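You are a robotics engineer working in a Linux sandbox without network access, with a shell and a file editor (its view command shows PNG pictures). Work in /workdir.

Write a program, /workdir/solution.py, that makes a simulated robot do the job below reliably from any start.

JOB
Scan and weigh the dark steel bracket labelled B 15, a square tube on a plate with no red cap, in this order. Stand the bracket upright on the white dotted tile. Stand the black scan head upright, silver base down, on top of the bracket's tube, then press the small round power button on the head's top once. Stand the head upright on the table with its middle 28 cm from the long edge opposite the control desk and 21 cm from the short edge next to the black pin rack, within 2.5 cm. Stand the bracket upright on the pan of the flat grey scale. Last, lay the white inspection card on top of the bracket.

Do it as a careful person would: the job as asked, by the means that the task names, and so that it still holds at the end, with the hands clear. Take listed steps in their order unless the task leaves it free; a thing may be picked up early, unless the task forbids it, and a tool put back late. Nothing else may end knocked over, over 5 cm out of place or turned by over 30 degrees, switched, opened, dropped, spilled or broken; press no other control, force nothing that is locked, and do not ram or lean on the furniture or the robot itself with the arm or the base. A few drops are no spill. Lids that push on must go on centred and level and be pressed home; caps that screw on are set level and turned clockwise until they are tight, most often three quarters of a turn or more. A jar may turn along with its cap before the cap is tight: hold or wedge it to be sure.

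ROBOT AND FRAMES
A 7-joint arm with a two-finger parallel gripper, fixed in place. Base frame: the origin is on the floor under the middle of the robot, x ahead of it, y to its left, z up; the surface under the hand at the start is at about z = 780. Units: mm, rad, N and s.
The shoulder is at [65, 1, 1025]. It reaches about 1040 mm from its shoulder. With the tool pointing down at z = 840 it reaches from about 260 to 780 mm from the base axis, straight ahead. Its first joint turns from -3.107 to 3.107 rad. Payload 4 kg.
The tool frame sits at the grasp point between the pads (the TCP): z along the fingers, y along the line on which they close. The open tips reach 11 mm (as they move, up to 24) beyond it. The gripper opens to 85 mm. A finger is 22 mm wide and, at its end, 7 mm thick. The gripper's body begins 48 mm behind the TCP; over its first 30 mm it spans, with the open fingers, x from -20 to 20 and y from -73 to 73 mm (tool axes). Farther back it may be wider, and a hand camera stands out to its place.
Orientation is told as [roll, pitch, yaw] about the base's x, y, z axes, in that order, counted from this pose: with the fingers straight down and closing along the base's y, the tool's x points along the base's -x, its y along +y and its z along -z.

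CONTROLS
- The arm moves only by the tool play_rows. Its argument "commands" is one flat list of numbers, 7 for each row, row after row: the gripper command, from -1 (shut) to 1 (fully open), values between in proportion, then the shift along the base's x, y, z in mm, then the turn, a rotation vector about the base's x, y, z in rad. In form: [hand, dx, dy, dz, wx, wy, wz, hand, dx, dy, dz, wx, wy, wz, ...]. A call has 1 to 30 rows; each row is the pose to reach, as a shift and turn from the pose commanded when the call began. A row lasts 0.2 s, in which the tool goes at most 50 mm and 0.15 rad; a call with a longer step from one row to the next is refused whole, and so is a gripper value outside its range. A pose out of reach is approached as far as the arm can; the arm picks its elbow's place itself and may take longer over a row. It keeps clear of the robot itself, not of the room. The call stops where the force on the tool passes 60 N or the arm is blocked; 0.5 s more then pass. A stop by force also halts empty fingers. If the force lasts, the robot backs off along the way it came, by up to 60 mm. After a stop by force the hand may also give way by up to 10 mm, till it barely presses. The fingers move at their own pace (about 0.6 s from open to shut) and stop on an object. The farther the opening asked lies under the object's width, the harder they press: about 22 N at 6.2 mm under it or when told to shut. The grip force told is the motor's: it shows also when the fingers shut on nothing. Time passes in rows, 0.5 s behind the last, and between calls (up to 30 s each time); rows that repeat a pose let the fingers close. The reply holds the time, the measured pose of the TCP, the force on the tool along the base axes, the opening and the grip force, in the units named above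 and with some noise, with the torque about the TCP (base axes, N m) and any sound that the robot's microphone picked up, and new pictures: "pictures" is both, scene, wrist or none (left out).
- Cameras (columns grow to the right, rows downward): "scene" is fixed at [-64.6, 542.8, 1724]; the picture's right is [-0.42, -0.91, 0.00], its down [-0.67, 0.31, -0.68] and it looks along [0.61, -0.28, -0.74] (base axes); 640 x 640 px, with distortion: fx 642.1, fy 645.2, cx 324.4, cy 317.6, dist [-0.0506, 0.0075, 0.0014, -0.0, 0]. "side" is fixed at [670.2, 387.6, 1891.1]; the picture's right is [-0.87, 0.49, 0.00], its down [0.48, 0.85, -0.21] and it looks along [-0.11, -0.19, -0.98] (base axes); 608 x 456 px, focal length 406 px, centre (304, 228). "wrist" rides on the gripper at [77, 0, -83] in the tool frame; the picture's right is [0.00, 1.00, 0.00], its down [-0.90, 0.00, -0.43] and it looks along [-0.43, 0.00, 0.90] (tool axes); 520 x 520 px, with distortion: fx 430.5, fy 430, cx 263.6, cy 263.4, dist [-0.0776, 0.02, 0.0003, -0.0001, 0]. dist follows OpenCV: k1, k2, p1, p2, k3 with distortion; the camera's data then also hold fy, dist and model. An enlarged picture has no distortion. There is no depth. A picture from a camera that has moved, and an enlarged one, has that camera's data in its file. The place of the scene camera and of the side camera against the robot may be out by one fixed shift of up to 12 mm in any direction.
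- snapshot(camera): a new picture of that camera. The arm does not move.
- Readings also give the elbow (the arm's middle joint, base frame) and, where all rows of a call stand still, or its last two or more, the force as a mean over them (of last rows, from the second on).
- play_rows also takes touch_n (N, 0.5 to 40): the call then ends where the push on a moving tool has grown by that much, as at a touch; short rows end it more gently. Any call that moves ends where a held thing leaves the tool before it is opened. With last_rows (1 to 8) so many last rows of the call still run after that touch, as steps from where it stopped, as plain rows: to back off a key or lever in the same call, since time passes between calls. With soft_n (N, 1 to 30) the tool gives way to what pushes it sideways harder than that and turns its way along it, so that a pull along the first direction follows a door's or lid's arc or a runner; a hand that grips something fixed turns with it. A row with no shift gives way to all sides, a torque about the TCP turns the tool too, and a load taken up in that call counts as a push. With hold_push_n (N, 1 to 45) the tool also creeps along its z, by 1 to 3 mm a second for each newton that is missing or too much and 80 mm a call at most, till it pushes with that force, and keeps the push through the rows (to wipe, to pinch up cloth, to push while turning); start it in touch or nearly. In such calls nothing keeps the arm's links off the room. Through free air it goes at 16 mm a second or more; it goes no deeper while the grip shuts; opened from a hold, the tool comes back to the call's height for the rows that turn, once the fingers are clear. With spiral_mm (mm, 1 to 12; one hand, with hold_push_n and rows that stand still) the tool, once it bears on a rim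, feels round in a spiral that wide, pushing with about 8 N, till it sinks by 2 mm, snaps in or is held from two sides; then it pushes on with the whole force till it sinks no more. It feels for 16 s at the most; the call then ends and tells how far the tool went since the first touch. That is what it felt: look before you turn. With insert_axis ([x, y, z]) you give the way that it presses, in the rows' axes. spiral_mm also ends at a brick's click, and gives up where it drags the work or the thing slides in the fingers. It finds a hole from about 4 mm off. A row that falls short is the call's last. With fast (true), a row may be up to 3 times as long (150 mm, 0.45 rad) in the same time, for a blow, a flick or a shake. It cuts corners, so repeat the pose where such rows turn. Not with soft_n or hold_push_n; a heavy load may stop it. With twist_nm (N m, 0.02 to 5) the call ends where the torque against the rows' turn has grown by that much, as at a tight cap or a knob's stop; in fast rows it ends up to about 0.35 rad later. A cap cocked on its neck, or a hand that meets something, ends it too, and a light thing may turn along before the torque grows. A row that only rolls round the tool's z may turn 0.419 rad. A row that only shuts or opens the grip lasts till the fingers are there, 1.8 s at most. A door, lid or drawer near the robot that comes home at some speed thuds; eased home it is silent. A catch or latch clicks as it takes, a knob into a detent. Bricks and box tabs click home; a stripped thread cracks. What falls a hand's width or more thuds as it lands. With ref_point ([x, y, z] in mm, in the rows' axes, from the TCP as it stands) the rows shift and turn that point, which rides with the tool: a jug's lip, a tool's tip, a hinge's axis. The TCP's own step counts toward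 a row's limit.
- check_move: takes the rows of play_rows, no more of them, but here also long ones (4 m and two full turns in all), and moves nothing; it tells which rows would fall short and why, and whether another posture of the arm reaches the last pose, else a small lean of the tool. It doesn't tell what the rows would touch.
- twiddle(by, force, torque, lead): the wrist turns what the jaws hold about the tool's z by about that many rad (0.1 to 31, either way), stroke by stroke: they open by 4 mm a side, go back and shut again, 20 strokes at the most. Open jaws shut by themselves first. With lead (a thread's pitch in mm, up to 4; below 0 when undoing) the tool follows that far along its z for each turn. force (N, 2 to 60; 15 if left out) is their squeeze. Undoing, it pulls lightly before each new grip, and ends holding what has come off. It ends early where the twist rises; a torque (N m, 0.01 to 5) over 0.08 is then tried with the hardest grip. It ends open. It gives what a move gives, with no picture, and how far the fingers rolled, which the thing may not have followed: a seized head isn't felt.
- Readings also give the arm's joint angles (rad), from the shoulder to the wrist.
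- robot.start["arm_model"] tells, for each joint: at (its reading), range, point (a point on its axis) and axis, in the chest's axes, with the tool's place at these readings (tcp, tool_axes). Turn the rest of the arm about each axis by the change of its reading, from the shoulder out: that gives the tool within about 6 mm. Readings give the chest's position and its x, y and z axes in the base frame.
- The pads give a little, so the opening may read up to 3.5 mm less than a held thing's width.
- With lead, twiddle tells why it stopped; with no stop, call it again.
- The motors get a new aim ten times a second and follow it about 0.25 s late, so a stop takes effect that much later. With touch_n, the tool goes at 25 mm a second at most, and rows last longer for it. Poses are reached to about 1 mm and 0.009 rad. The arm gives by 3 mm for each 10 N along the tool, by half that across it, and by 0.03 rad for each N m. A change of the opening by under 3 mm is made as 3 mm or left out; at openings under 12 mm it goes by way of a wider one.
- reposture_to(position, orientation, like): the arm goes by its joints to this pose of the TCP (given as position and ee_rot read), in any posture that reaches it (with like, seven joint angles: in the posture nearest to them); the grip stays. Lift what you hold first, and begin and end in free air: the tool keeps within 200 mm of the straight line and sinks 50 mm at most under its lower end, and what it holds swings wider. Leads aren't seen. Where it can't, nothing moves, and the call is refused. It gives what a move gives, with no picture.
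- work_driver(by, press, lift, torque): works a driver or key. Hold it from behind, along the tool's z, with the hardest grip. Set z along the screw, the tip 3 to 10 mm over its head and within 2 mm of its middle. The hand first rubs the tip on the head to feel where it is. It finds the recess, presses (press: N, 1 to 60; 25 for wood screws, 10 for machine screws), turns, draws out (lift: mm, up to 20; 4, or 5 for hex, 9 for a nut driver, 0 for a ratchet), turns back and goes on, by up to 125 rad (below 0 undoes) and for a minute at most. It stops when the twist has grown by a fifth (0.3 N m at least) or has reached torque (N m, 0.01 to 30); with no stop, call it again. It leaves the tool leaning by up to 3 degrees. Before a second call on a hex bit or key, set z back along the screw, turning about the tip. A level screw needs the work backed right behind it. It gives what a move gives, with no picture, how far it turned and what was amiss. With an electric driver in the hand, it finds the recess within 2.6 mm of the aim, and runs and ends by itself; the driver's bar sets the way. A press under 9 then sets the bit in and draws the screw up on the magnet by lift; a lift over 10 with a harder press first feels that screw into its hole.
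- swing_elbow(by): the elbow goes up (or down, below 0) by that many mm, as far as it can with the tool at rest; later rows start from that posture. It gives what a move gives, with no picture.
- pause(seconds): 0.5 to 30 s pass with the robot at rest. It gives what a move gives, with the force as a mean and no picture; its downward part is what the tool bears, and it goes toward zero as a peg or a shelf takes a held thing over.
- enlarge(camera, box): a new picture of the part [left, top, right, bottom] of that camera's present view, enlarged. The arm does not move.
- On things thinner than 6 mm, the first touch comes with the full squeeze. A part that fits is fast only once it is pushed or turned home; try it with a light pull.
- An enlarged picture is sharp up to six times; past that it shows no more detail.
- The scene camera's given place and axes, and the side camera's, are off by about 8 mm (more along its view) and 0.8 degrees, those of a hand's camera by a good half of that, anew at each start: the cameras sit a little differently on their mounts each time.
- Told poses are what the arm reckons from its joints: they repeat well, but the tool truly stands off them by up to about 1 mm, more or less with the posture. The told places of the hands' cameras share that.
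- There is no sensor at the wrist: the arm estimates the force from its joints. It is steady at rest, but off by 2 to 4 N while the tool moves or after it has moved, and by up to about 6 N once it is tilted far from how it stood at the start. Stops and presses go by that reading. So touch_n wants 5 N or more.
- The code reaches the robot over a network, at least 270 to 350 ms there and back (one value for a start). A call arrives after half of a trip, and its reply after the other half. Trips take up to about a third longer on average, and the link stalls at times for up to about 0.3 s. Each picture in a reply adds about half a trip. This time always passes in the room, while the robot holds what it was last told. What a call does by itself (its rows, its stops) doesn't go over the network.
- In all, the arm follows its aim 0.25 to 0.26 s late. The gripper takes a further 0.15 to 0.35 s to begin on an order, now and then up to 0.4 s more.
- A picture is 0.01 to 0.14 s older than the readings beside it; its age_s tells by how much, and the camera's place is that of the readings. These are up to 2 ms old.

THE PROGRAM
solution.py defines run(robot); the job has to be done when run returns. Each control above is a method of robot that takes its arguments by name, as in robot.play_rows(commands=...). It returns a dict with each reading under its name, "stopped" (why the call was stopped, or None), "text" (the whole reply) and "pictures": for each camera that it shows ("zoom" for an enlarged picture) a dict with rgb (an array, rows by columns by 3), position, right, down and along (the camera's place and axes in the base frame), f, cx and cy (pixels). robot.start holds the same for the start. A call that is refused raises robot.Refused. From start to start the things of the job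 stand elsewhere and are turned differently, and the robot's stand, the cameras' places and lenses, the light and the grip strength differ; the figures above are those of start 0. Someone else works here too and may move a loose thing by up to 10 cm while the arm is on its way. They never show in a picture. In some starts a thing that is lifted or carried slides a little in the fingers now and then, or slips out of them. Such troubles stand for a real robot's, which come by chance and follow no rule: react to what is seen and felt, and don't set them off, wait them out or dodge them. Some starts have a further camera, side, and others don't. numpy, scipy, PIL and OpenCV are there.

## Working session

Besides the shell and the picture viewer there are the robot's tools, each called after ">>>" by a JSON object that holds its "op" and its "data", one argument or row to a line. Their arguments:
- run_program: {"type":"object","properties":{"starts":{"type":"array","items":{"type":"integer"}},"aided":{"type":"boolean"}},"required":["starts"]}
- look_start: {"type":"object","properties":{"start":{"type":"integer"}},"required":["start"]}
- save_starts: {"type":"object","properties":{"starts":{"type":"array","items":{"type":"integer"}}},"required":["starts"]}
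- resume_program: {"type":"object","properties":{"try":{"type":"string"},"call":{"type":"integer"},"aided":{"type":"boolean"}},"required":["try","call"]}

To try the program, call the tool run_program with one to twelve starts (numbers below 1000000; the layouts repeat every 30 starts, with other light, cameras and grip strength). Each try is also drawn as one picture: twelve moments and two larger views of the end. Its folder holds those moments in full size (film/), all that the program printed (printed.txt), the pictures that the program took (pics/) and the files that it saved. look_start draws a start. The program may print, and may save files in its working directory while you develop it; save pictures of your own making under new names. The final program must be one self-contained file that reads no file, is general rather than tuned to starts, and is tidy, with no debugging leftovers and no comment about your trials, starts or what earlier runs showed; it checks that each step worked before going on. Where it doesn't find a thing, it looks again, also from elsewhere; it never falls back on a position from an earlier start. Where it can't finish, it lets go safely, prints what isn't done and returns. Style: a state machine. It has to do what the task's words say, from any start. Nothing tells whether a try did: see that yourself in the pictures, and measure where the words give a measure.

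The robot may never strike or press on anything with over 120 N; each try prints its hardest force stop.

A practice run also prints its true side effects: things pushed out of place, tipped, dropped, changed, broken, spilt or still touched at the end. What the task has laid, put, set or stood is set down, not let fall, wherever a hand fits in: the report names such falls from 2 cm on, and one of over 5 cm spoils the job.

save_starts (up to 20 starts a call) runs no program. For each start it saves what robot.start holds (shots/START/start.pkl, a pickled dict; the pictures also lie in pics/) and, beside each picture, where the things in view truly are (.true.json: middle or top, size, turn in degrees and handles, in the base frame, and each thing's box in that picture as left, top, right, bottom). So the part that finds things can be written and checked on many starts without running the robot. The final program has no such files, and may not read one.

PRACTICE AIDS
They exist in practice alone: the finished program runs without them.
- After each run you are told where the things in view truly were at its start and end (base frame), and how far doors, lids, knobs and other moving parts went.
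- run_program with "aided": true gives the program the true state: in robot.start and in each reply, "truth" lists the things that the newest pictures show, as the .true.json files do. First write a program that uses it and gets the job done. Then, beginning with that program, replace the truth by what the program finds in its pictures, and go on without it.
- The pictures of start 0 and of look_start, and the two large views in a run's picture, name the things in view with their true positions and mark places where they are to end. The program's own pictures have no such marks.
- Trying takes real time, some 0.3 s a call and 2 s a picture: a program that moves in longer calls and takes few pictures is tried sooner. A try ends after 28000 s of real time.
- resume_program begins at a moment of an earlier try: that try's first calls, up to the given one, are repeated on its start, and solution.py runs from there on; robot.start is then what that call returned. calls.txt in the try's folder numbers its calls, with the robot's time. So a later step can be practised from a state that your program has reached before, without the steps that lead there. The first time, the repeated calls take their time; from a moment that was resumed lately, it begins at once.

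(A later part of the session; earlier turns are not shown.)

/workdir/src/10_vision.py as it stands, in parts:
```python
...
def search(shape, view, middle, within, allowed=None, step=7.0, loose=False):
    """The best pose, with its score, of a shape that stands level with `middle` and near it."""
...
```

>>> {"op": "run_program", "data": {
  "starts": [114,115,116,118,119,102,103,110,121],
  "aided": true
}}

```text
start 114: the program ran to its end; ended at 503 s after 198 calls; force stops 0; side effects: none; picture: runs/021_start114/film.png
truly, at the start (base frame, mm): welded bracket middle [430.0, -73.0, 815.0], turned 2.0 degrees; calibration tile middle [390.0, 173.0, 788.0], turned 123.0 degrees; black scan head middle [643.0, 62.0, 868.0], turned -90.0 degrees; scan head power button middle [662.0, 14.0, 923.0], slid to -0.0 (shut 0.0, open 2.0); welding table top top [615.0, 390.0, 780.0], turned 180.0 degrees; parts scale pan top [697.0, 312.0, 798.0], turned 180.0 degrees; index card middle [555.0, 276.0, 781.0], turned 87.0 degrees; pack catch lever middle [643.0, 73.0, 964.0], turned to 0.0 degrees (shut 0.0, open 90.0); battery pack middle [643.0, 100.0, 939.0], turned -90.0 degrees; large go gauge pin middle [755.0, -30.0, 817.0], turned 180.0 degrees; large no-go gauge pin middle [755.0, -84.0, 817.0], turned -160.0 degrees; medium go gauge pin middle [755.0, -137.0, 817.0], turned -140.0 degrees; small go gauge pin middle [755.0, -190.0, 817.0], turned -120.0 degrees
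truly, at the end (base frame, mm): welded bracket middle [707.0, 312.0, 833.0], turned 1.0 degrees; calibration tile middle [390.0, 173.0, 788.0], turned 123.0 degrees; black scan head middle [453.0, -67.0, 868.0], turned -121.0 degrees; scan head power button middle [444.0, -119.0, 923.0], slid to -0.0 (shut 0.0, open 2.0); welding table top top [615.0, 390.0, 780.0], turned 180.0 degrees; parts scale pan top [697.0, 312.0, 798.0], turned 180.0 degrees; index card middle [697.0, 312.0, 869.0], turned -34.0 degrees; pack catch lever middle [458.0, -58.0, 964.0], turned to 0.0 degrees (shut 0.0, open 90.0); battery pack middle [472.0, -34.0, 939.0], turned -121.0 degrees; large go gauge pin middle [755.0, -30.0, 817.0], turned 180.0 degrees; large no-go gauge pin middle [755.0, -84.0, 817.0], turned -160.0 degrees; medium go gauge pin middle [755.0, -137.0, 817.0], turned -140.0 degrees; small go gauge pin middle [755.0, -190.0, 817.0], turned -120.0 degrees
truly, parts that move: scan head power button slides from 0 (shut) to 2 (open) mm: -0 at the start, -0 to 1.4 on the way, -0 at the end; pack catch lever turns from 0 (shut) to 90 (open) degrees: 0 at the start, 0 to 0 on the way, 0 at the end; parts scale tare button slides from 0 (shut) to 2 (open) mm: -0 at the start, -0 to -0 on the way, -0 at the end; near clamp arm turns from 0 (shut) to 55 (open) degrees: -0.3 at the start, -0.3 to -0.3 on the way, -0.3 at the end; emergency stop button slides from 0 (shut) to 8 (open) mm: 0 at the start, 0 to 0 on the way, 0 at the end; far clamp lever turns from 0 (shut) to 90 (open) degrees: 0 at the start, 0 to 0 on the way, 0 at the end; reset button slides from 0 (shut) to 4 (open) mm: -0 at the start, -0 to -0 on the way, -0 at the end; near clamp lever turns from 0 (shut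) to 90 (open) degrees: 0 at the start, 0 to 0 on the way, 0 at the end
The job is done.

start 115: the program ran to its end; ended at 519 s after 196 calls; force stops 0; side effects: none; picture: runs/021_start115/film.png
truly, at the start (base frame, mm): welded bracket middle [349.0, 55.0, 815.0], turned -105.0 degrees; calibration tile middle [341.0, 413.0, 788.0], turned -43.0 degrees; black scan head middle [648.0, 93.0, 868.0], turned -90.0 degrees; scan head power button middle [667.0, 45.0, 923.0], slid to -0.0 (shut 0.0, open 2.0); welding table top top [715.0, 390.0, 780.0], turned 180.0 degrees; parts scale pan top [718.0, 312.0, 798.0], turned 180.0 degrees; index card middle [657.0, 563.0, 781.0], turned -27.0 degrees; pack catch lever middle [648.0, 104.0, 964.0], turned to 0.0 degrees (shut 0.0, open 90.0); battery pack middle [648.0, 131.0, 939.0], turned -90.0 degrees
truly, at the end (base frame, mm): welded bracket middle [718.0, 304.0, 833.0], turned -103.0 degrees; calibration tile middle [341.0, 413.0, 788.0], turned -43.0 degrees; black scan head middle [551.0, -68.0, 868.0], turned -120.0 degrees; scan head power button middle [543.0, -120.0, 923.0], slid to -0.0 (shut 0.0, open 2.0); welding table top top [715.0, 390.0, 780.0], turned 180.0 degrees; parts scale pan top [718.0, 312.0, 798.0], turned 180.0 degrees; index card middle [718.0, 313.0, 869.0], turned -36.0 degrees; pack catch lever middle [557.0, -59.0, 964.0], turned to 0.0 degrees (shut 0.0, open 90.0); battery pack middle [570.0, -35.0, 939.0], turned -120.0 degrees; large go gauge pin middle [855.0, -30.0, 817.0], turned 180.0 degrees; large no-go gauge pin middle [855.0, -84.0, 817.0], turned -160.0 degrees
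truly, parts that move: scan head power button slides from 0 (shut) to 2 (open) mm: -0 at the start, -0 to 1.4 on the way, -0 at the end; pack catch lever turns from 0 (shut) to 90 (open) degrees: 0 at the start, 0 to 0 on the way, 0 at the end; parts scale tare button slides from 0 (shut) to 2 (open) mm: -0 at the start, -0 to -0 on the way, -0 at the end; emergency stop button slides from 0 (shut) to 8 (open) mm: 0 at the start, 0 to 0 on the way, 0 at the end; reset button slides from 0 (shut) to 4 (open) mm: -0 at the start, -0 to -0 on the way, -0 at the end; hatch down button slides from 0 (shut) to 4 (open) mm: -0 at the start, -0 to -0 on the way, -0 at the end; hatch up button slides from 0 (shut) to 4 (open) mm: -0 at the start, -0 to -0 on the way, -0 at the end; far clamp lever turns from 0 (shut) to 90 (open) degrees: 0 at the start, 0 to 0 on the way, 0 at the end
The job is done.

start 116: the program ran to its end; ended at 502 s after 186 calls; force stops 0; side effects: none; picture: runs/021_start116/film.png
truly, at the start (base frame, mm): welded bracket middle [482.0, 89.0, 815.0], turned 35.0 degrees; calibration tile middle [505.0, 537.0, 788.0], turned 110.0 degrees; black scan head middle [762.0, 146.0, 868.0], turned -90.0 degrees; scan head power button middle [781.0, 97.0, 923.0], slid to -0.0 (shut 0.0, open 2.0); welding table top top [715.0, 440.0, 780.0], turned -180.0 degrees; parts scale pan top [750.0, 450.0, 798.0], turned -180.0 degrees; index card middle [507.0, 361.0, 781.0], turned 178.0 degrees
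truly, at the end (base frame, mm): welded bracket middle [756.0, 456.0, 833.0], turned 35.0 degrees; calibration tile middle [505.0, 537.0, 788.0], turned 110.0 degrees; black scan head middle [552.0, -18.0, 868.0], turned -120.0 degrees; scan head power button middle [545.0, -69.0, 923.0], slid to -0.0 (shut 0.0, open 2.0); welding table top top [715.0, 440.0, 780.0], turned -180.0 degrees; parts scale pan top [750.0, 450.0, 798.0], turned -180.0 degrees; index card middle [750.0, 452.0, 869.0], turned -159.0 degrees; pack catch lever middle [558.0, -8.0, 964.0], turned to 0.0 degrees (shut 0.0, open 90.0); battery pack middle [571.0, 15.0, 939.0], turned -120.0 degrees; medium go gauge pin middle [855.0, -87.0, 817.0], turned -140.0 degrees; large no-go gauge pin middle [855.0, -33.0, 817.0], turned -160.0 degrees; small go gauge pin middle [855.0, -140.0, 817.0], turned -120.0 degrees; large go gauge pin middle [855.0, 20.0, 817.0], turned -180.0 degrees
truly, parts that move: scan head power button slides from 0 (shut) to 2 (open) mm: -0 at the start, -0 to 1.5 on the way, -0 at the end; pack catch lever turns from 0 (shut) to 90 (open) degrees: 0 at the start, 0 to 0 on the way, 0 at the end; parts scale tare button slides from 0 (shut) to 2 (open) mm: -0 at the start, -0 to -0 on the way, -0 at the end; emergency stop button slides from 0 (shut) to 8 (open) mm: 0 at the start, 0 to 0 on the way, 0 at the end; reset button slides from 0 (shut) to 4 (open) mm: -0 at the start, -0 to -0 on the way, -0 at the end; near clamp arm turns from 0 (shut) to 55 (open) degrees: -0.3 at the start, -0.3 to -0.3 on the way, -0.3 at the end; hatch down button slides from 0 (shut) to 4 (open) mm: -0 at the start, -0 to -0 on the way, -0 at the end; near clamp lever turns from 0 (shut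) to 90 (open) degrees: 0 at the start, 0 to 0 on the way, 0 at the end
The job is done.

start 118: the program ran to its end; ended at 758 s after 287 calls; force stops 0; side effects: none; picture: runs/021_start118/film.png
truly, at the start (base frame, mm): welded bracket middle [461.0, 117.0, 815.0], turned 165.0 degrees; calibration tile middle [383.0, 366.0, 788.0], turned 35.0 degrees; black scan head middle [753.0, 15.0, 868.0], turned -90.0 degrees; scan head power button middle [772.0, -33.0, 923.0], slid to -0.0 (shut 0.0, open 2.0); welding table top top [715.0, 390.0, 780.0], turned 180.0 degrees; parts scale pan top [797.0, 312.0, 798.0], turned 180.0 degrees; index card middle [652.0, 606.0, 781.0], turned 29.0 degrees; pack catch lever middle [753.0, 26.0, 964.0], turned to 0.0 degrees (shut 0.0, open 90.0); battery pack middle [753.0, 53.0, 939.0], turned -90.0 degrees
truly, at the end (base frame, mm): welded bracket middle [788.0, 315.0, 833.0], turned 165.0 degrees; calibration tile middle [383.0, 366.0, 788.0], turned 35.0 degrees; black scan head middle [551.0, -69.0, 868.0], turned -121.0 degrees; scan head power button middle [543.0, -120.0, 923.0], slid to -0.0 (shut 0.0, open 2.0); welding table top top [715.0, 390.0, 780.0], turned 180.0 degrees; parts scale pan top [797.0, 312.0, 798.0], turned 180.0 degrees; index card middle [795.0, 315.0, 869.0], turned -35.0 degrees; pack catch lever middle [557.0, -59.0, 964.0], turned to 0.0 degrees (shut 0.0, open 90.0); battery pack middle [570.0, -36.0, 939.0], turned -121.0 degrees; medium go gauge pin middle [855.0, -137.0, 817.0], turned -140.0 degrees; large no-go gauge pin middle [855.0, -84.0, 817.0], turned -160.0 degrees; small go gauge pin middle [855.0, -190.0, 817.0], turned -120.0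 degrees; large go gauge pin middle [855.0, -30.0, 817.0], turned 180.0 degrees
truly, parts that move: scan head power button slides from 0 (shut) to 2 (open) mm: -0 at the start, -0 to 1.5 on the way, -0 at the end; pack catch lever turns from 0 (shut) to 90 (open) degrees: 0 at the start, 0 to 0 on the way, 0 at the end; parts scale tare button slides from 0 (shut) to 2 (open) mm: -0 at the start, -0 to -0 on the way, -0 at the end; near clamp arm turns from 0 (shut) to 55 (open) degrees: -0.3 at the start, -0.3 to -0.3 on the way, -0.3 at the end; emergency stop button slides from 0 (shut) to 8 (open) mm: 0 at the start, 0 to 0 on the way, 0 at the end; reset button slides from 0 (shut) to 4 (open) mm: -0 at the start, -0 to -0 on the way, -0 at the end; far clamp lever turns from 0 (shut) to 90 (open) degrees: 0 at the start, 0 to 0 on the way, 0 at the end; near clamp lever turns from 0 (shut) to 90 (open) degrees: 0 at the start, 0 to 0 on the way, 0 at the end
Could not lay the card on the bracket: a move was cut short (stopped in row 20: the held thing left the tool; 
The job is done.

start 119: the program ran to its end; ended at 483 s after 189 calls; force stops 0; side effects: none; picture: runs/021_start119/film.png
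truly, at the start (base frame, mm): welded bracket middle [293.0, -30.0, 815.0], turned 119.0 degrees; calibration tile middle [263.0, 337.0, 788.0], turned 14.0 degrees; black scan head middle [612.0, 39.0, 868.0], turned -90.0 degrees; scan head power button middle [631.0, -9.0, 923.0], slid to -0.0 (shut 0.0, open 2.0); welding table top top [615.0, 390.0, 780.0], turned 180.0 degrees; parts scale pan top [534.0, 312.0, 798.0], turned 180.0 degrees; index card middle [440.0, 568.0, 781.0], turned -175.0 degrees; pack catch lever middle [612.0, 50.0, 964.0], turned to 0.0 degrees (shut 0.0, open 90.0); battery pack middle [612.0, 77.0, 939.0], turned -90.0 degrees; medium go gauge pin middle [755.0, -137.0, 817.0], turned -140.0 degrees; small go gauge pin middle [755.0, -190.0, 817.0], turned -120.0 degrees; large no-go gauge pin middle [755.0, -84.0, 817.0], turned -160.0 degrees
truly, at the end (base frame, mm): welded bracket middle [530.0, 319.0, 833.0], turned 120.0 degrees; calibration tile middle [263.0, 337.0, 788.0], turned 14.0 degrees; black scan head middle [452.0, -68.0, 868.0], turned -121.0 degrees; scan head power button middle [444.0, -120.0, 923.0], slid to -0.0 (shut 0.0, open 2.0); welding table top top [615.0, 390.0, 780.0], turned 180.0 degrees; parts scale pan top [534.0, 312.0, 798.0], turned 180.0 degrees; index card middle [534.0, 312.0, 869.0], turned 146.0 degrees; pack catch lever middle [458.0, -59.0, 964.0], turned to 0.0 degrees (shut 0.0, open 90.0); battery pack middle [471.0, -36.0, 939.0], turned -121.0 degrees; medium go gauge pin middle [755.0, -137.0, 817.0], turned -140.0 degrees; large no-go gauge pin middle [755.0, -84.0, 817.0], turned -160.0 degrees; small go gauge pin middle [755.0, -190.0, 817.0], turned -120.0 degrees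; large go gauge pin middle [755.0, -30.0, 817.0], turned 180.0 degrees
truly, parts that move: scan head power button slides from 0 (shut) to 2 (open) mm: -0 at the start, -0 to 1.5 on the way, -0 at the end; pack catch lever turns from 0 (shut) to 90 (open) degrees: 0 at the start, 0 to 0 on the way, 0 at the end; parts scale tare button slides from 0 (shut) to 2 (open) mm: -0 at the start, -0 to -0 on the way, -0 at the end; near clamp arm turns from 0 (shut) to 55 (open) degrees: -0.3 at the start, -0.3 to -0.3 on the way, -0.3 at the end; emergency stop button slides from 0 (shut) to 8 (open) mm: 0 at the start, 0 to 0 on the way, 0 at the end; reset button slides from 0 (shut) to 4 (open) mm: -0 at the start, -0 to -0 on the way, -0 at the end; hatch down button slides from 0 (shut) to 4 (open) mm: -0 at the start, -0 to -0 on the way, -0 at the end; hatch up button slides from 0 (shut) to 4 (open) mm: -0 at the start, -0 to -0 on the way, -0 at the end
The job is done.

start 102: the program ran to its end; ended at 546 s after 210 calls; force stops 0; side effects: none; picture: runs/021_start102/film.png
truly, at the start (base frame, mm): welded bracket middle [306.0, 407.0, 815.0], turned 16.0 degrees; calibration tile middle [457.0, 321.0, 788.0], turned -46.0 degrees; black scan head middle [718.0, 88.0, 868.0], turned -90.0 degrees; scan head power button middle [737.0, 40.0, 923.0], slid to -0.0 (shut 0.0, open 2.0); welding table top top [665.0, 440.0, 780.0], turned 180.0 degrees; parts scale pan top [700.0, 484.0, 798.0], turned 180.0 degrees; index card middle [477.0, 758.0, 781.0], turned -29.0 degrees; pack catch lever middle [718.0, 99.0, 964.0], turned to 0.0 degrees (shut 0.0, open 90.0); battery pack middle [718.0, 126.0, 939.0], turned -90.0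 degrees
truly, at the end (base frame, mm): welded bracket middle [711.0, 487.0, 833.0], turned 14.0 degrees; calibration tile middle [457.0, 321.0, 788.0], turned -46.0 degrees; black scan head middle [500.0, -21.0, 868.0], turned -90.0 degrees; scan head power button middle [519.0, -69.0, 923.0], slid to -0.0 (shut 0.0, open 2.0); welding table top top [665.0, 440.0, 780.0], turned 180.0 degrees; parts scale pan top [700.0, 484.0, 798.0], turned 180.0 degrees; index card middle [702.0, 484.0, 869.0], turned -7.0 degrees; pack catch lever middle [500.0, -10.0, 964.0], turned to 0.0 degrees (shut 0.0, open 90.0); battery pack middle [500.0, 17.0, 939.0], turned -90.0 degrees; medium go gauge pin middle [805.0, -87.0, 817.0], turned -140.0 degrees; large no-go gauge pin middle [805.0, -34.0, 817.0], turned -160.0 degrees; small go gauge pin middle [805.0, -140.0, 817.0], turned -120.0 degrees; large go gauge pin middle [805.0, 20.0, 817.0], turned 180.0 degrees
truly, parts that move: scan head power button slides from 0 (shut) to 2 (open) mm: -0 at the start, -0 to 1.5 on the way, -0 at the end; pack catch lever turns from 0 (shut) to 90 (open) degrees: 0 at the start, 0 to 0 on the way, 0 at the end; parts scale tare button slides from 0 (shut) to 2 (open) mm: -0 at the start, -0 to -0 on the way, -0 at the end; emergency stop button slides from 0 (shut) to 8 (open) mm: 0 at the start, 0 to 0 on the way, 0 at the end; near clamp arm turns from 0 (shut) to 55 (open) degrees: -0.3 at the start, -0.3 to -0.3 on the way, -0.3 at the end; reset button slides from 0 (shut) to 4 (open) mm: -0 at the start, -0 to -0 on the way, -0 at the end; hatch down button slides from 0 (shut) to 4 (open) mm: -0 at the start, -0 to -0 on the way, -0 at the end; near clamp lever turns from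 0 (shut) to 90 (open) degrees: 0 at the start, 0 to 0 on the way, 0 at the end
Could not stand the bracket on the tile: the bracket is not where it was seen.
The job is done.

start 103: the program ran to its end; ended at 617 s after 234 calls; force stops 0; side effects: none; picture: runs/021_start103/film.png
truly, at the start (base frame, mm): welded bracket middle [347.0, 203.0, 815.0], turned 170.0 degrees; calibration tile middle [510.0, 113.0, 788.0], turned 68.0 degrees; black scan head middle [734.0, -8.0, 868.0], turned -90.0 degrees; scan head power button middle [753.0, -56.0, 923.0], slid to -0.0 (shut 0.0, open 2.0); welding table top top [715.0, 390.0, 780.0], turned 180.0 degrees; parts scale pan top [750.0, 250.0, 798.0], turned 180.0 degrees; index card middle [537.0, 340.0, 781.0], turned 24.0 degrees
truly, at the end (base frame, mm): welded bracket middle [747.0, 251.0, 833.0], turned 169.0 degrees; calibration tile middle [510.0, 113.0, 788.0], turned 68.0 degrees; black scan head middle [552.0, -69.0, 868.0], turned -150.0 degrees; scan head power button middle [520.0, -109.0, 923.0], slid to -0.0 (shut 0.0, open 2.0); welding table top top [715.0, 390.0, 780.0], turned 180.0 degrees; parts scale pan top [750.0, 250.0, 798.0], turned 180.0 degrees; index card middle [755.0, 250.0, 869.0], turned -35.0 degrees; pack catch lever middle [562.0, -63.0, 964.0], turned to 0.0 degrees (shut 0.0, open 90.0); battery pack middle [585.0, -50.0, 939.0], turned -150.0 degrees; large go gauge pin middle [855.0, -30.0, 817.0], turned 180.0 degrees; large no-go gauge pin middle [855.0, -84.0, 817.0], turned -160.0 degrees
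truly, parts that move: scan head power button slides from 0 (shut) to 2 (open) mm: -0 at the start, -0 to 1.5 on the way, -0 at the end; pack catch lever turns from 0 (shut) to 90 (open) degrees: 0 at the start, 0 to 0 on the way, 0 at the end; parts scale tare button slides from 0 (shut) to 2 (open) mm: -0 at the start, -0 to -0 on the way, -0 at the end; near clamp arm turns from 0 (shut) to 55 (open) degrees: -0.3 at the start, -0.3 to -0.3 on the way, -0.3 at the end; emergency stop button slides from 0 (shut) to 8 (open) mm: 0 at the start, 0 to 0 on the way, 0 at the end; reset button slides from 0 (shut) to 4 (open) mm: -0 at the start, -0 to -0 on the way, -0 at the end; far clamp lever turns from 0 (shut) to 90 (open) degrees: 0 at the start, 0 to 0 on the way, 0 at the end; near clamp lever turns from 0 (shut) to 90 (open) degrees: 0 at the start, 0 to 0 on the way, 0 at the end
Could not stand the bracket on the tile: the bracket stands off its place.
The job is done.

start 110: the program ran to its end; ended at 528 s after 203 calls; force stops 0; side effects: none; picture: runs/021_start110/film.png
truly, at the start (base frame, mm): welded bracket middle [504.0, 135.0, 815.0], turned 19.0 degrees; calibration tile middle [508.0, 439.0, 788.0], turned -115.0 degrees; black scan head middle [773.0, -10.0, 868.0], turned -90.0 degrees; scan head power button middle [792.0, -58.0, 923.0], slid to -0.0 (shut 0.0, open 2.0); welding table top top [715.0, 340.0, 780.0], turned 180.0 degrees; parts scale pan top [698.0, 262.0, 798.0], turned 180.0 degrees; index card middle [566.0, 563.0, 781.0], turned 8.0 degrees
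truly, at the end (base frame, mm): welded bracket middle [705.0, 265.0, 833.0], turned 17.0 degrees; calibration tile middle [508.0, 439.0, 788.0], turned -115.0 degrees; black scan head middle [551.0, -119.0, 868.0], turned -121.0 degrees; scan head power button middle [542.0, -170.0, 923.0], slid to -0.0 (shut 0.0, open 2.0); welding table top top [715.0, 340.0, 780.0], turned 180.0 degrees; parts scale pan top [698.0, 262.0, 798.0], turned 180.0 degrees; index card middle [695.0, 262.0, 869.0], turned -35.0 degrees; pack catch lever middle [556.0, -109.0, 964.0], turned to 0.0 degrees (shut 0.0, open 90.0); battery pack middle [570.0, -86.0, 939.0], turned -121.0 degrees; large go gauge pin middle [855.0, -80.0, 817.0], turned 180.0 degrees; large no-go gauge pin middle [855.0, -134.0, 817.0], turned -160.0 degrees
truly, parts that move: scan head power button slides from 0 (shut) to 2 (open) mm: -0 at the start, -0 to 1.5 on the way, -0 at the end; parts scale tare button slides from 0 (shut) to 2 (open) mm: -0 at the start, -0 to -0 on the way, -0 at the end; pack catch lever turns from 0 (shut) to 90 (open) degrees: 0 at the start, 0 to 0 on the way, 0 at the end; emergency stop button slides from 0 (shut) to 8 (open) mm: 0 at the start, 0 to 0 on the way, 0 at the end; reset button slides from 0 (shut) to 4 (open) mm: -0 at the start, -0 to -0 on the way, -0 at the end; hatch down button slides from 0 (shut) to 4 (open) mm: -0 at the start, -0 to -0 on the way, -0 at the end; near clamp arm turns from 0 (shut) to 55 (open) degrees: -0.3 at the start, -0.3 to -0.3 on the way, -0.3 at the end; far clamp lever turns from 0 (shut) to 90 (open) degrees: 0 at the start, 0 to 0 on the way, 0 at the end
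Could not stand the bracket on the tile: the bracket is not where it was seen.
The job is done.

start 121: the program ran to its end; ended at 550 s after 213 calls; force stops 0; side effects: none; picture: runs/021_start121/film.png
truly, at the start (base frame, mm): welded bracket middle [344.0, 61.0, 815.0], turned -143.0 degrees; calibration tile middle [576.0, 48.0, 788.0], turned -163.0 degrees; black scan head middle [788.0, -83.0, 868.0], turned -90.0 degrees; scan head power button middle [807.0, -131.0, 923.0], slid to -0.0 (shut 0.0, open 2.0); welding table top top [665.0, 190.0, 780.0], turned 180.0 degrees; parts scale pan top [700.0, 242.0, 798.0], turned 180.0 degrees; index card middle [664.0, 489.0, 781.0], turned 32.0 degrees
truly, at the end (base frame, mm): welded bracket middle [694.0, 238.0, 833.0], turned -143.0 degrees; calibration tile middle [576.0, 48.0, 788.0], turned -163.0 degrees; black scan head middle [501.0, -269.0, 868.0], turned -150.0 degrees; scan head power button middle [469.0, -309.0, 923.0], slid to -0.0 (shut 0.0, open 2.0); welding table top top [665.0, 190.0, 780.0], turned 180.0 degrees; parts scale pan top [700.0, 242.0, 798.0], turned 180.0 degrees; index card middle [703.0, 245.0, 869.0], turned -34.0 degrees; pack catch lever middle [511.0, -263.0, 964.0], turned to 0.0 degrees (shut 0.0, open 90.0); battery pack middle [534.0, -249.0, 939.0], turned -150.0 degrees; large go gauge pin middle [805.0, -230.0, 817.0], turned 180.0 degrees; large no-go gauge pin middle [805.0, -284.0, 817.0], turned -160.0 degrees; medium go gauge pin middle [805.0, -337.0, 817.0], turned -140.0 degrees
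truly, parts that move: scan head power button slides from 0 (shut) to 2 (open) mm: -0 at the start, -0 to 1.5 on the way, -0 at the end; pack catch lever turns from 0 (shut) to 90 (open) degrees: 0 at the start, 0 to 0 on the way, 0 at the end; emergency stop button slides from 0 (shut) to 8 (open) mm: 0 at the start, 0 to 0 on the way, 0 at the end; parts scale tare button slides from 0 (shut) to 2 (open) mm: -0 at the start, -0 to -0 on the way, -0 at the end; reset button slides from 0 (shut) to 4 (open) mm: -0 at the start, -0 to -0 on the way, -0 at the end; far clamp lever turns from 0 (shut) to 90 (open) degrees: 0 at the start, 0 to 0 on the way, 0 at the end; hatch down button slides from 0 (shut) to 4 (open) mm: -0 at the start, -0 to -0 on the way, -0 at the end; near clamp arm turns from 0 (shut) to 55 (open) degrees: -0.3 at the start, -0.3 to -0.3 on the way, -0.3 at the end
The job is done.
```

```bash
cd /workdir; python3 dev/log.py 021 | cut -c1-230 | grep -v "^The job\|final_check.*MISSED"; python3 dev/log.py 021:103 bracket_to_tile | grep -v '^ SEE' | cut -c1-190 | head -30;  python3 dev/log.py 021:118 card_to_bracket | grep -v '^ SEE' | cut -c1-200 | sed -n '8,22p'
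```

```text
== 021_start102
survey   SIGHT marker pen 270 0.81  [734.3 820.4 779.6]
bracket_to_tile  38 102s play 8  p[298.1, 404.5, 878.0] F[-0.7, -0.7, 0.0] op 85.2 0.0   [bracket (353.0, 445.0, 815.0, 14.0, 0)]
Could not stand the bracket on the tile: the bracket is not where it was seen.
  confirm b.08 b.69 h.76 h.68 P.55 h.48 b.78 c.6 c.53 c.43
== 021_start103
survey   SIGHT marker pen 270 0.45 MISSED [677.5 305.6 779.1]
Could not stand the bracket on the tile: the bracket stands off its place.
bracket_to_tile   SIGHT bracket 130 0.84  [491.  116.7 795.1] err [-3.6  1.2 -0.9] 0.4
  confirm b.68 b.7 h.72 h.73 P.59 h.74 b.74 c.72 c.56 c.66 c.66
== 021_start110
survey   SIGHT marker pen 270 0.56 MISSED [729.  598.2 780. ]
bracket_to_tile  39 102s play 8  p[495.1, 132.6, 878.2] F[1.1, 1.1, -0.4] op 85.3 0.0   [bracket (494.0, 38.0, 815.0, 18.0, 0)]
Could not stand the bracket on the tile: the bracket is not where it was seen.
  confirm b.02 b.66 h.57 h.61 P.52 h.51 b.66 c.4 c.45
== 021_start114
survey   SIGHT marker pen 270 0.45 MISSED [585.6 280.6 780.4]
  confirm b.75 h.7 P.6 h.72 b.67 c.63 c.53 c.54 c.55
== 021_start115
survey   SIGHT marker pen 270 0.65  [749.4 649.4 779.4]
  confirm b.69 h.69 P.51 h.54 b.68 c.4 c.46 c.46 c.41
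== 021_start116
survey   SIGHT bracket 270 0.48  [473.8  86.  781.8] err [-1.   2.   1.8] -0.8
survey   SIGHT marker pen 270 0.44 MISSED [676.2 494.8 781.8]
  confirm b.69 h.75 h.47 P.49 h.52 b.72 c.7 c.55
== 021_start118
survey   SIGHT marker pen 270 0.61  [830.6 649.2 780.3]
card_to_bracket  203 538s play 26  p[589.7, 430.6, 901.6] F[-4.2, -2.0, 2.9] op 0.0 28.5 ['stopped in row 20: the held thing left the tool; the commanded pose is']  [card (648.0, 468.0, 781.0, -5.0, 0)]
Could not lay the card on the bracket: a move was cut short (stopped in row 20: the held thing left the tool; the commanded pose is now the measured one).
  confirm b.69 h.63 h.64 P.51 h.53 b.67 c.41 c.44 c.41 c.44 c.42 c.45 c.6 c.41
== 021_start119
survey   SIGHT bracket 270 0.41 MISSED [293.7 -29.3 780.1] err [-3.5  8.3  0.1] -179.8
survey   SIGHT marker pen 270 0.44 MISSED [444.1 598.  780.1]
  confirm b.65 h.68 P.5 h.48 b.56 c.54 c.49 c.49
== 021_start121
survey   SIGHT marker pen 270 0.00 MISSED [774.  578.6 781.9]
  confirm b.72 h.54 h.74 P.53 h.73 b.57 c.41 c.54 c.54 c.54
== 021_start103
STATE bracket_to_tile cpu 16
 PLAN 0.0 [0.24] None cpu 0.1
 33 94s play 13 p[549.2, 121.7, 1043.7] F[-0.5, 1.1, 0.3] op 85.2 0.0
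 SIGHT tile 270 1.02 [511.1 112.9 779.1] err [ 1.1 -0.1 -0.9] -0.2
 PLAN 0.0 [(0.0, 57.5, 0), [511.14, 112.94, 795.15], 0.0, 0] None cpu 0.8
 35 103s play 26 p[382.9, 192.0, 1081.0] F[0.3, 1.7, -0.9] op 85.2 0.1
 36 105s play 6 p[356.2, 202.5, 1087.4] F[0.7, 1.2, -0.4] op 85.2 0.0
 SIGHT bracket 130 0.75 [353.6 201.2 779.1] err [-2. -0.3 -0.9] 0.1
 38 108s play 9 p[354.1, 201.5, 946.4] F[0.5, 0.9, 0.5] op 85.2 0.1
 SIGHT bracket 130 0.80 [354.5 201.4 779.1] err [-1.1 -0.1 -0.9] 0.4
 40 112s play 8 p[354.3, 201.4, 877.2] F[0.4, 0.4, 0.9] op 85.2 0.1
confirm bracket 0.68 0.1
 42 116s play 13 {'touch_n': 10} p[354.2, 201.7, 827.4] F[1.3, -0.3, -0.8] op 85.2 0.1
 43 118s play 4 p[354.1, 201.6, 827.9] F[1.9, -0.1, 1.3] op 56.1 44.2
 44 120s play 8 p[354.4, 201.2, 854.8] F[-0.5, 1.0, -3.5] op 56.1 44.4  [bracket (347.0, 202.0, 842.0, 170.0, 0)]
 45 124s play 13 p[511.3, 113.0, 873.4] F[0.1, 1.1, 0.6] op 56.1 44.5  [bracket (485.0, 117.0, 831.0, 170.0, 1)]
 46 125s play 20 {'touch_n': 8} p[511.8, 112.6, 873.0] F[1.3, 1.2, -3.3] op 56.1 44.5 ['touch]
 47 128s play 4 p[511.6, 113.7, 872.9] F[2.0, 1.1, -2.4] op 85.2 0.1
 48 130s play 7 p[511.4, 111.8, 898.1] F[0.8, 1.0, -2.3] op 85.2 0.0
 49 133s play 10 p[510.9, 113.3, 1063.2] F[-1.5, 1.1, -2.8] op 85.2 0.0
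 SIGHT bracket 130 0.73 [493. 115.8 795.1] err [-1.6 0.3 -0.9] -0.2
Could not stand the bracket on the tile: the bracket stands off its place.
 51 135s play 4 p[510.8, 113.2, 1062.9] F[-1.4, 1.1, -3.1] op 85.2 0.0
 52 139s play 16 p[511.1, 113.6, 1242.4] F[1.5, 1.4, -0.2] op 85.2 0.1
 53 141s play 4 p[511.0, 113.5, 1242.5] F[1.3, 1.5, 0.0] op 85.2 0.1
STATE bracket_to_tile cpu 20
 PLAN 1.2 [(0.4, 57.5, 0), [511.14, 112.94, 795.15], 0.0, 0] None cpu 2.9
 54 147s play 10 p[426.1, 127.9, 1094.7] F[0.8, -1.2, 0.5] op 85.2 0.1
 SIGHT bracket 130 0.89 [491.1 116.6 795.1] err [-3.5 1.1 -0.9] 0.3
 SIGHT card 130 1.02 [291.2 685.4 780.3] err [1.2 0.4 0.3] -0.6
 196 517s play 9 p[200.3, 594.4, 872.3] F[-2.2, 0.3, 3.9] op 85.1 0.0
 SIGHT card 130 1.02 [291.8 685.9 780.3] err [1.8 0.9 0.3] -0.6
 198 520s play 4 p[200.3, 594.4, 872.7] F[-2.2, 0.3, 3.9] op 29.7 0.0
 199 523s play 12 p[211.7, 605.3, 781.3] F[-4.2, -0.5, 3.2] op 29.7 0.1
 200 526s play 12 {'touch_n': 8} p[243.5, 636.9, 783.4] F[-2.8, -1.4, 3.9] op 29.7 0.0
 201 529s play 4 p[243.2, 636.7, 782.6] F[-3.1, -1.8, 2.8] op 2.3 30.4
 202 533s play 16 p[274.0, 668.3, 893.8] F[-3.4, -1.4, 2.8] op 2.3 30.1  [card (320.0, 717.0, 888.0, 25.0, 5)]
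 203 538s play 26 p[589.7, 430.6, 901.6] F[-4.2, -2.0, 2.9] op 0.0 28.5 ['stopped in row 20: the held thing left the tool; the commanded pose is'] [card (648.0, 468.0, 781.0, -5.0, 0)]
 204 540s play 4 p[589.7, 430.5, 901.7] F[-3.8, -2.0, 3.5] op 0.0 29.1
Could not lay the card on the bracket: a move was cut short (stopped in row 20: the held thing left the tool; the commanded pose is now the measured one).
 205 542s play 4 p[589.7, 430.5, 901.7] F[-3.8, -2.0, 3.5] op 22.1 0.0
 206 546s play 16 p[530.0, 430.0, 1027.0] F[-3.7, -1.3, 3.1] op 22.1 0.0
 207 548s play 4 p[530.0, 430.0, 1026.7] F[-3.6, -1.3, 3.1] op 85.1 0.0
STATE card_to_bracket cpu 66
```

```bash
cd /workdir; cat > dev/slips.py <<'EOF'
"""In-hand movement of held things, from the logs."""
import glob,re,sys,numpy as np,collections
n=collections.Counter()
for f in sorted(glob.glob('/workdir/runs/*/log.txt')):
    if int(f.split('/')[-2][:3])<int(sys.argv[1]): continue
    st='';prev=None
    for l in open(f):
        if l.startswith('STATE'): st=l.split()[1]; prev=None
        m=re.search(r' p\[(.*?)\].* op (\S+) (\S+)',l)
        if not m: continue
        if float(m[3])<8: prev=None; continue
        t=re.search(r'\[(bracket|scan head|card) \((.*?)\)\]',l)
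        if not t or st in('card_to_edge','press_button'): continue
        p=np.array(eval(m[1])); c=np.array(eval(t[2])); d=c[:3]-p; now=np.array([np.hypot(*d[:2]),d[2],c[4]])
        if prev is None: n[t[1]]+=1
        elif np.abs(now-prev).max()>(7 if t[1]=='card' else 3): print(f.split('/')[-2],st,l.split()[1:5],t[1],prev.round(),now.round())
        prev=now
print(n)
EOF
python3 dev/slips.py 0
```

```text
014_start0 bracket_to_tile ['48', '128s', 'play', '22'] bracket [  9. -13.   0.] [  8. -24.   1.]
014_start0 head_to_bracket ['67', '183s', 'play', '20'] scan head [  1. -35.   0.] [  0. -42.   1.]
014_start1 head_into_reach ['77', '203s', 'play', '8'] scan head [  1. -39.   0.] [  2. -44.   4.]
014_start1 head_into_reach ['99', '256s', 'play', '15'] scan head [  2. -39.   0.] [  2. -45.   3.]
014_start27 head_into_reach ['80', '211s', 'play', '15'] scan head [  1. -38.   0.] [  2. -43.   3.]
016_start1 head_into_reach ['59', '165s', 'play', '21'] scan head [  2. -40.   0.] [  5. -45.   0.]
016_start4 bracket_to_scale ['123', '331s', 'play', '18'] bracket [  9. -13.   0.] [  8. -19.   0.]
017_start100 head_to_bracket ['60', '164s', 'play', '26'] scan head [  1. -35.   0.] [  1. -39.   1.]
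017_start100 head_to_table ['88', '256s', 'play', '26'] scan head [  1. -36.   0.] [  1. -41.   0.]
017_start103 bracket_to_tile ['43', '116s', 'play', '13'] bracket [  8. -12.   1.] [  8. -16.   1.]
017_start103 head_to_table ['105', '289s', 'play', '23'] scan head [  1. -35.   1.] [  1. -42.   1.]
017_start103 bracket_to_scale ['124', '342s', 'play', '17'] bracket [  6. -12.   0.] [  5. -16.   2.]
017_start104 bracket_to_tile ['46', '125s', 'play', '20'] bracket [  8. -14.   1.] [ 44. -60.   0.]
017_start104 bracket_to_scale ['140', '378s', 'play', '17'] bracket [  7. -14.   1.] [  7. -19.   2.]
017_start98 head_to_bracket ['98', '268s', 'play', '26'] scan head [  2. -36.   1.] [  2. -42.   0.]
017_start98 head_to_table ['126', '342s', 'play', '26'] scan head [  1. -35.   0.] [  1. -39.   1.]
018_start109 head_to_table ['88', '231s', 'play', '26'] scan head [  1. -36.   0.] [  1. -43.   0.]
018_start110 bracket_to_tile ['42', '108s', 'play', '19'] bracket [  8. -14.   0.] [  9. -18.   0.]
018_start110 head_to_bracket ['78', '208s', 'play', '26'] scan head [  2. -35.   0.] [  1. -40.   1.]
018_start111 head_to_table ['90', '231s', 'play', '25'] scan head [  2. -35.   0.] [  1. -38.   1.]
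021_start102 head_to_table ['120', '320s', 'play', '26'] scan head [  0. -35.   0.] [  2. -47.   1.]
021_start103 bracket_to_tile ['45', '124s', 'play', '13'] bracket [  7. -13.   0.] [ 27. -42.   1.]
021_start110 head_into_reach ['74', '194s', 'play', '26'] scan head [  1. -35.   0.] [  1. -39.   2.]
021_start118 bracket_to_tile ['44', '118s', 'play', '17'] bracket [  6. -13.   0.] [  8. -19.   1.]
021_start118 card_to_bracket ['203', '538s', 'play', '26'] card [67. -6.  5.] [  69. -121.    0.]
021_start121 head_to_bracket ['78', '211s', 'play', '26'] scan head [  1. -36.   0.] [  1. -40.   1.]
021_start121 head_to_table ['109', '290s', 'play', '18'] scan head [  1. -36.   1.] [  2. -40.   0.]
Counter({'scan head': 101, 'bracket': 71, 'card': 35})
```

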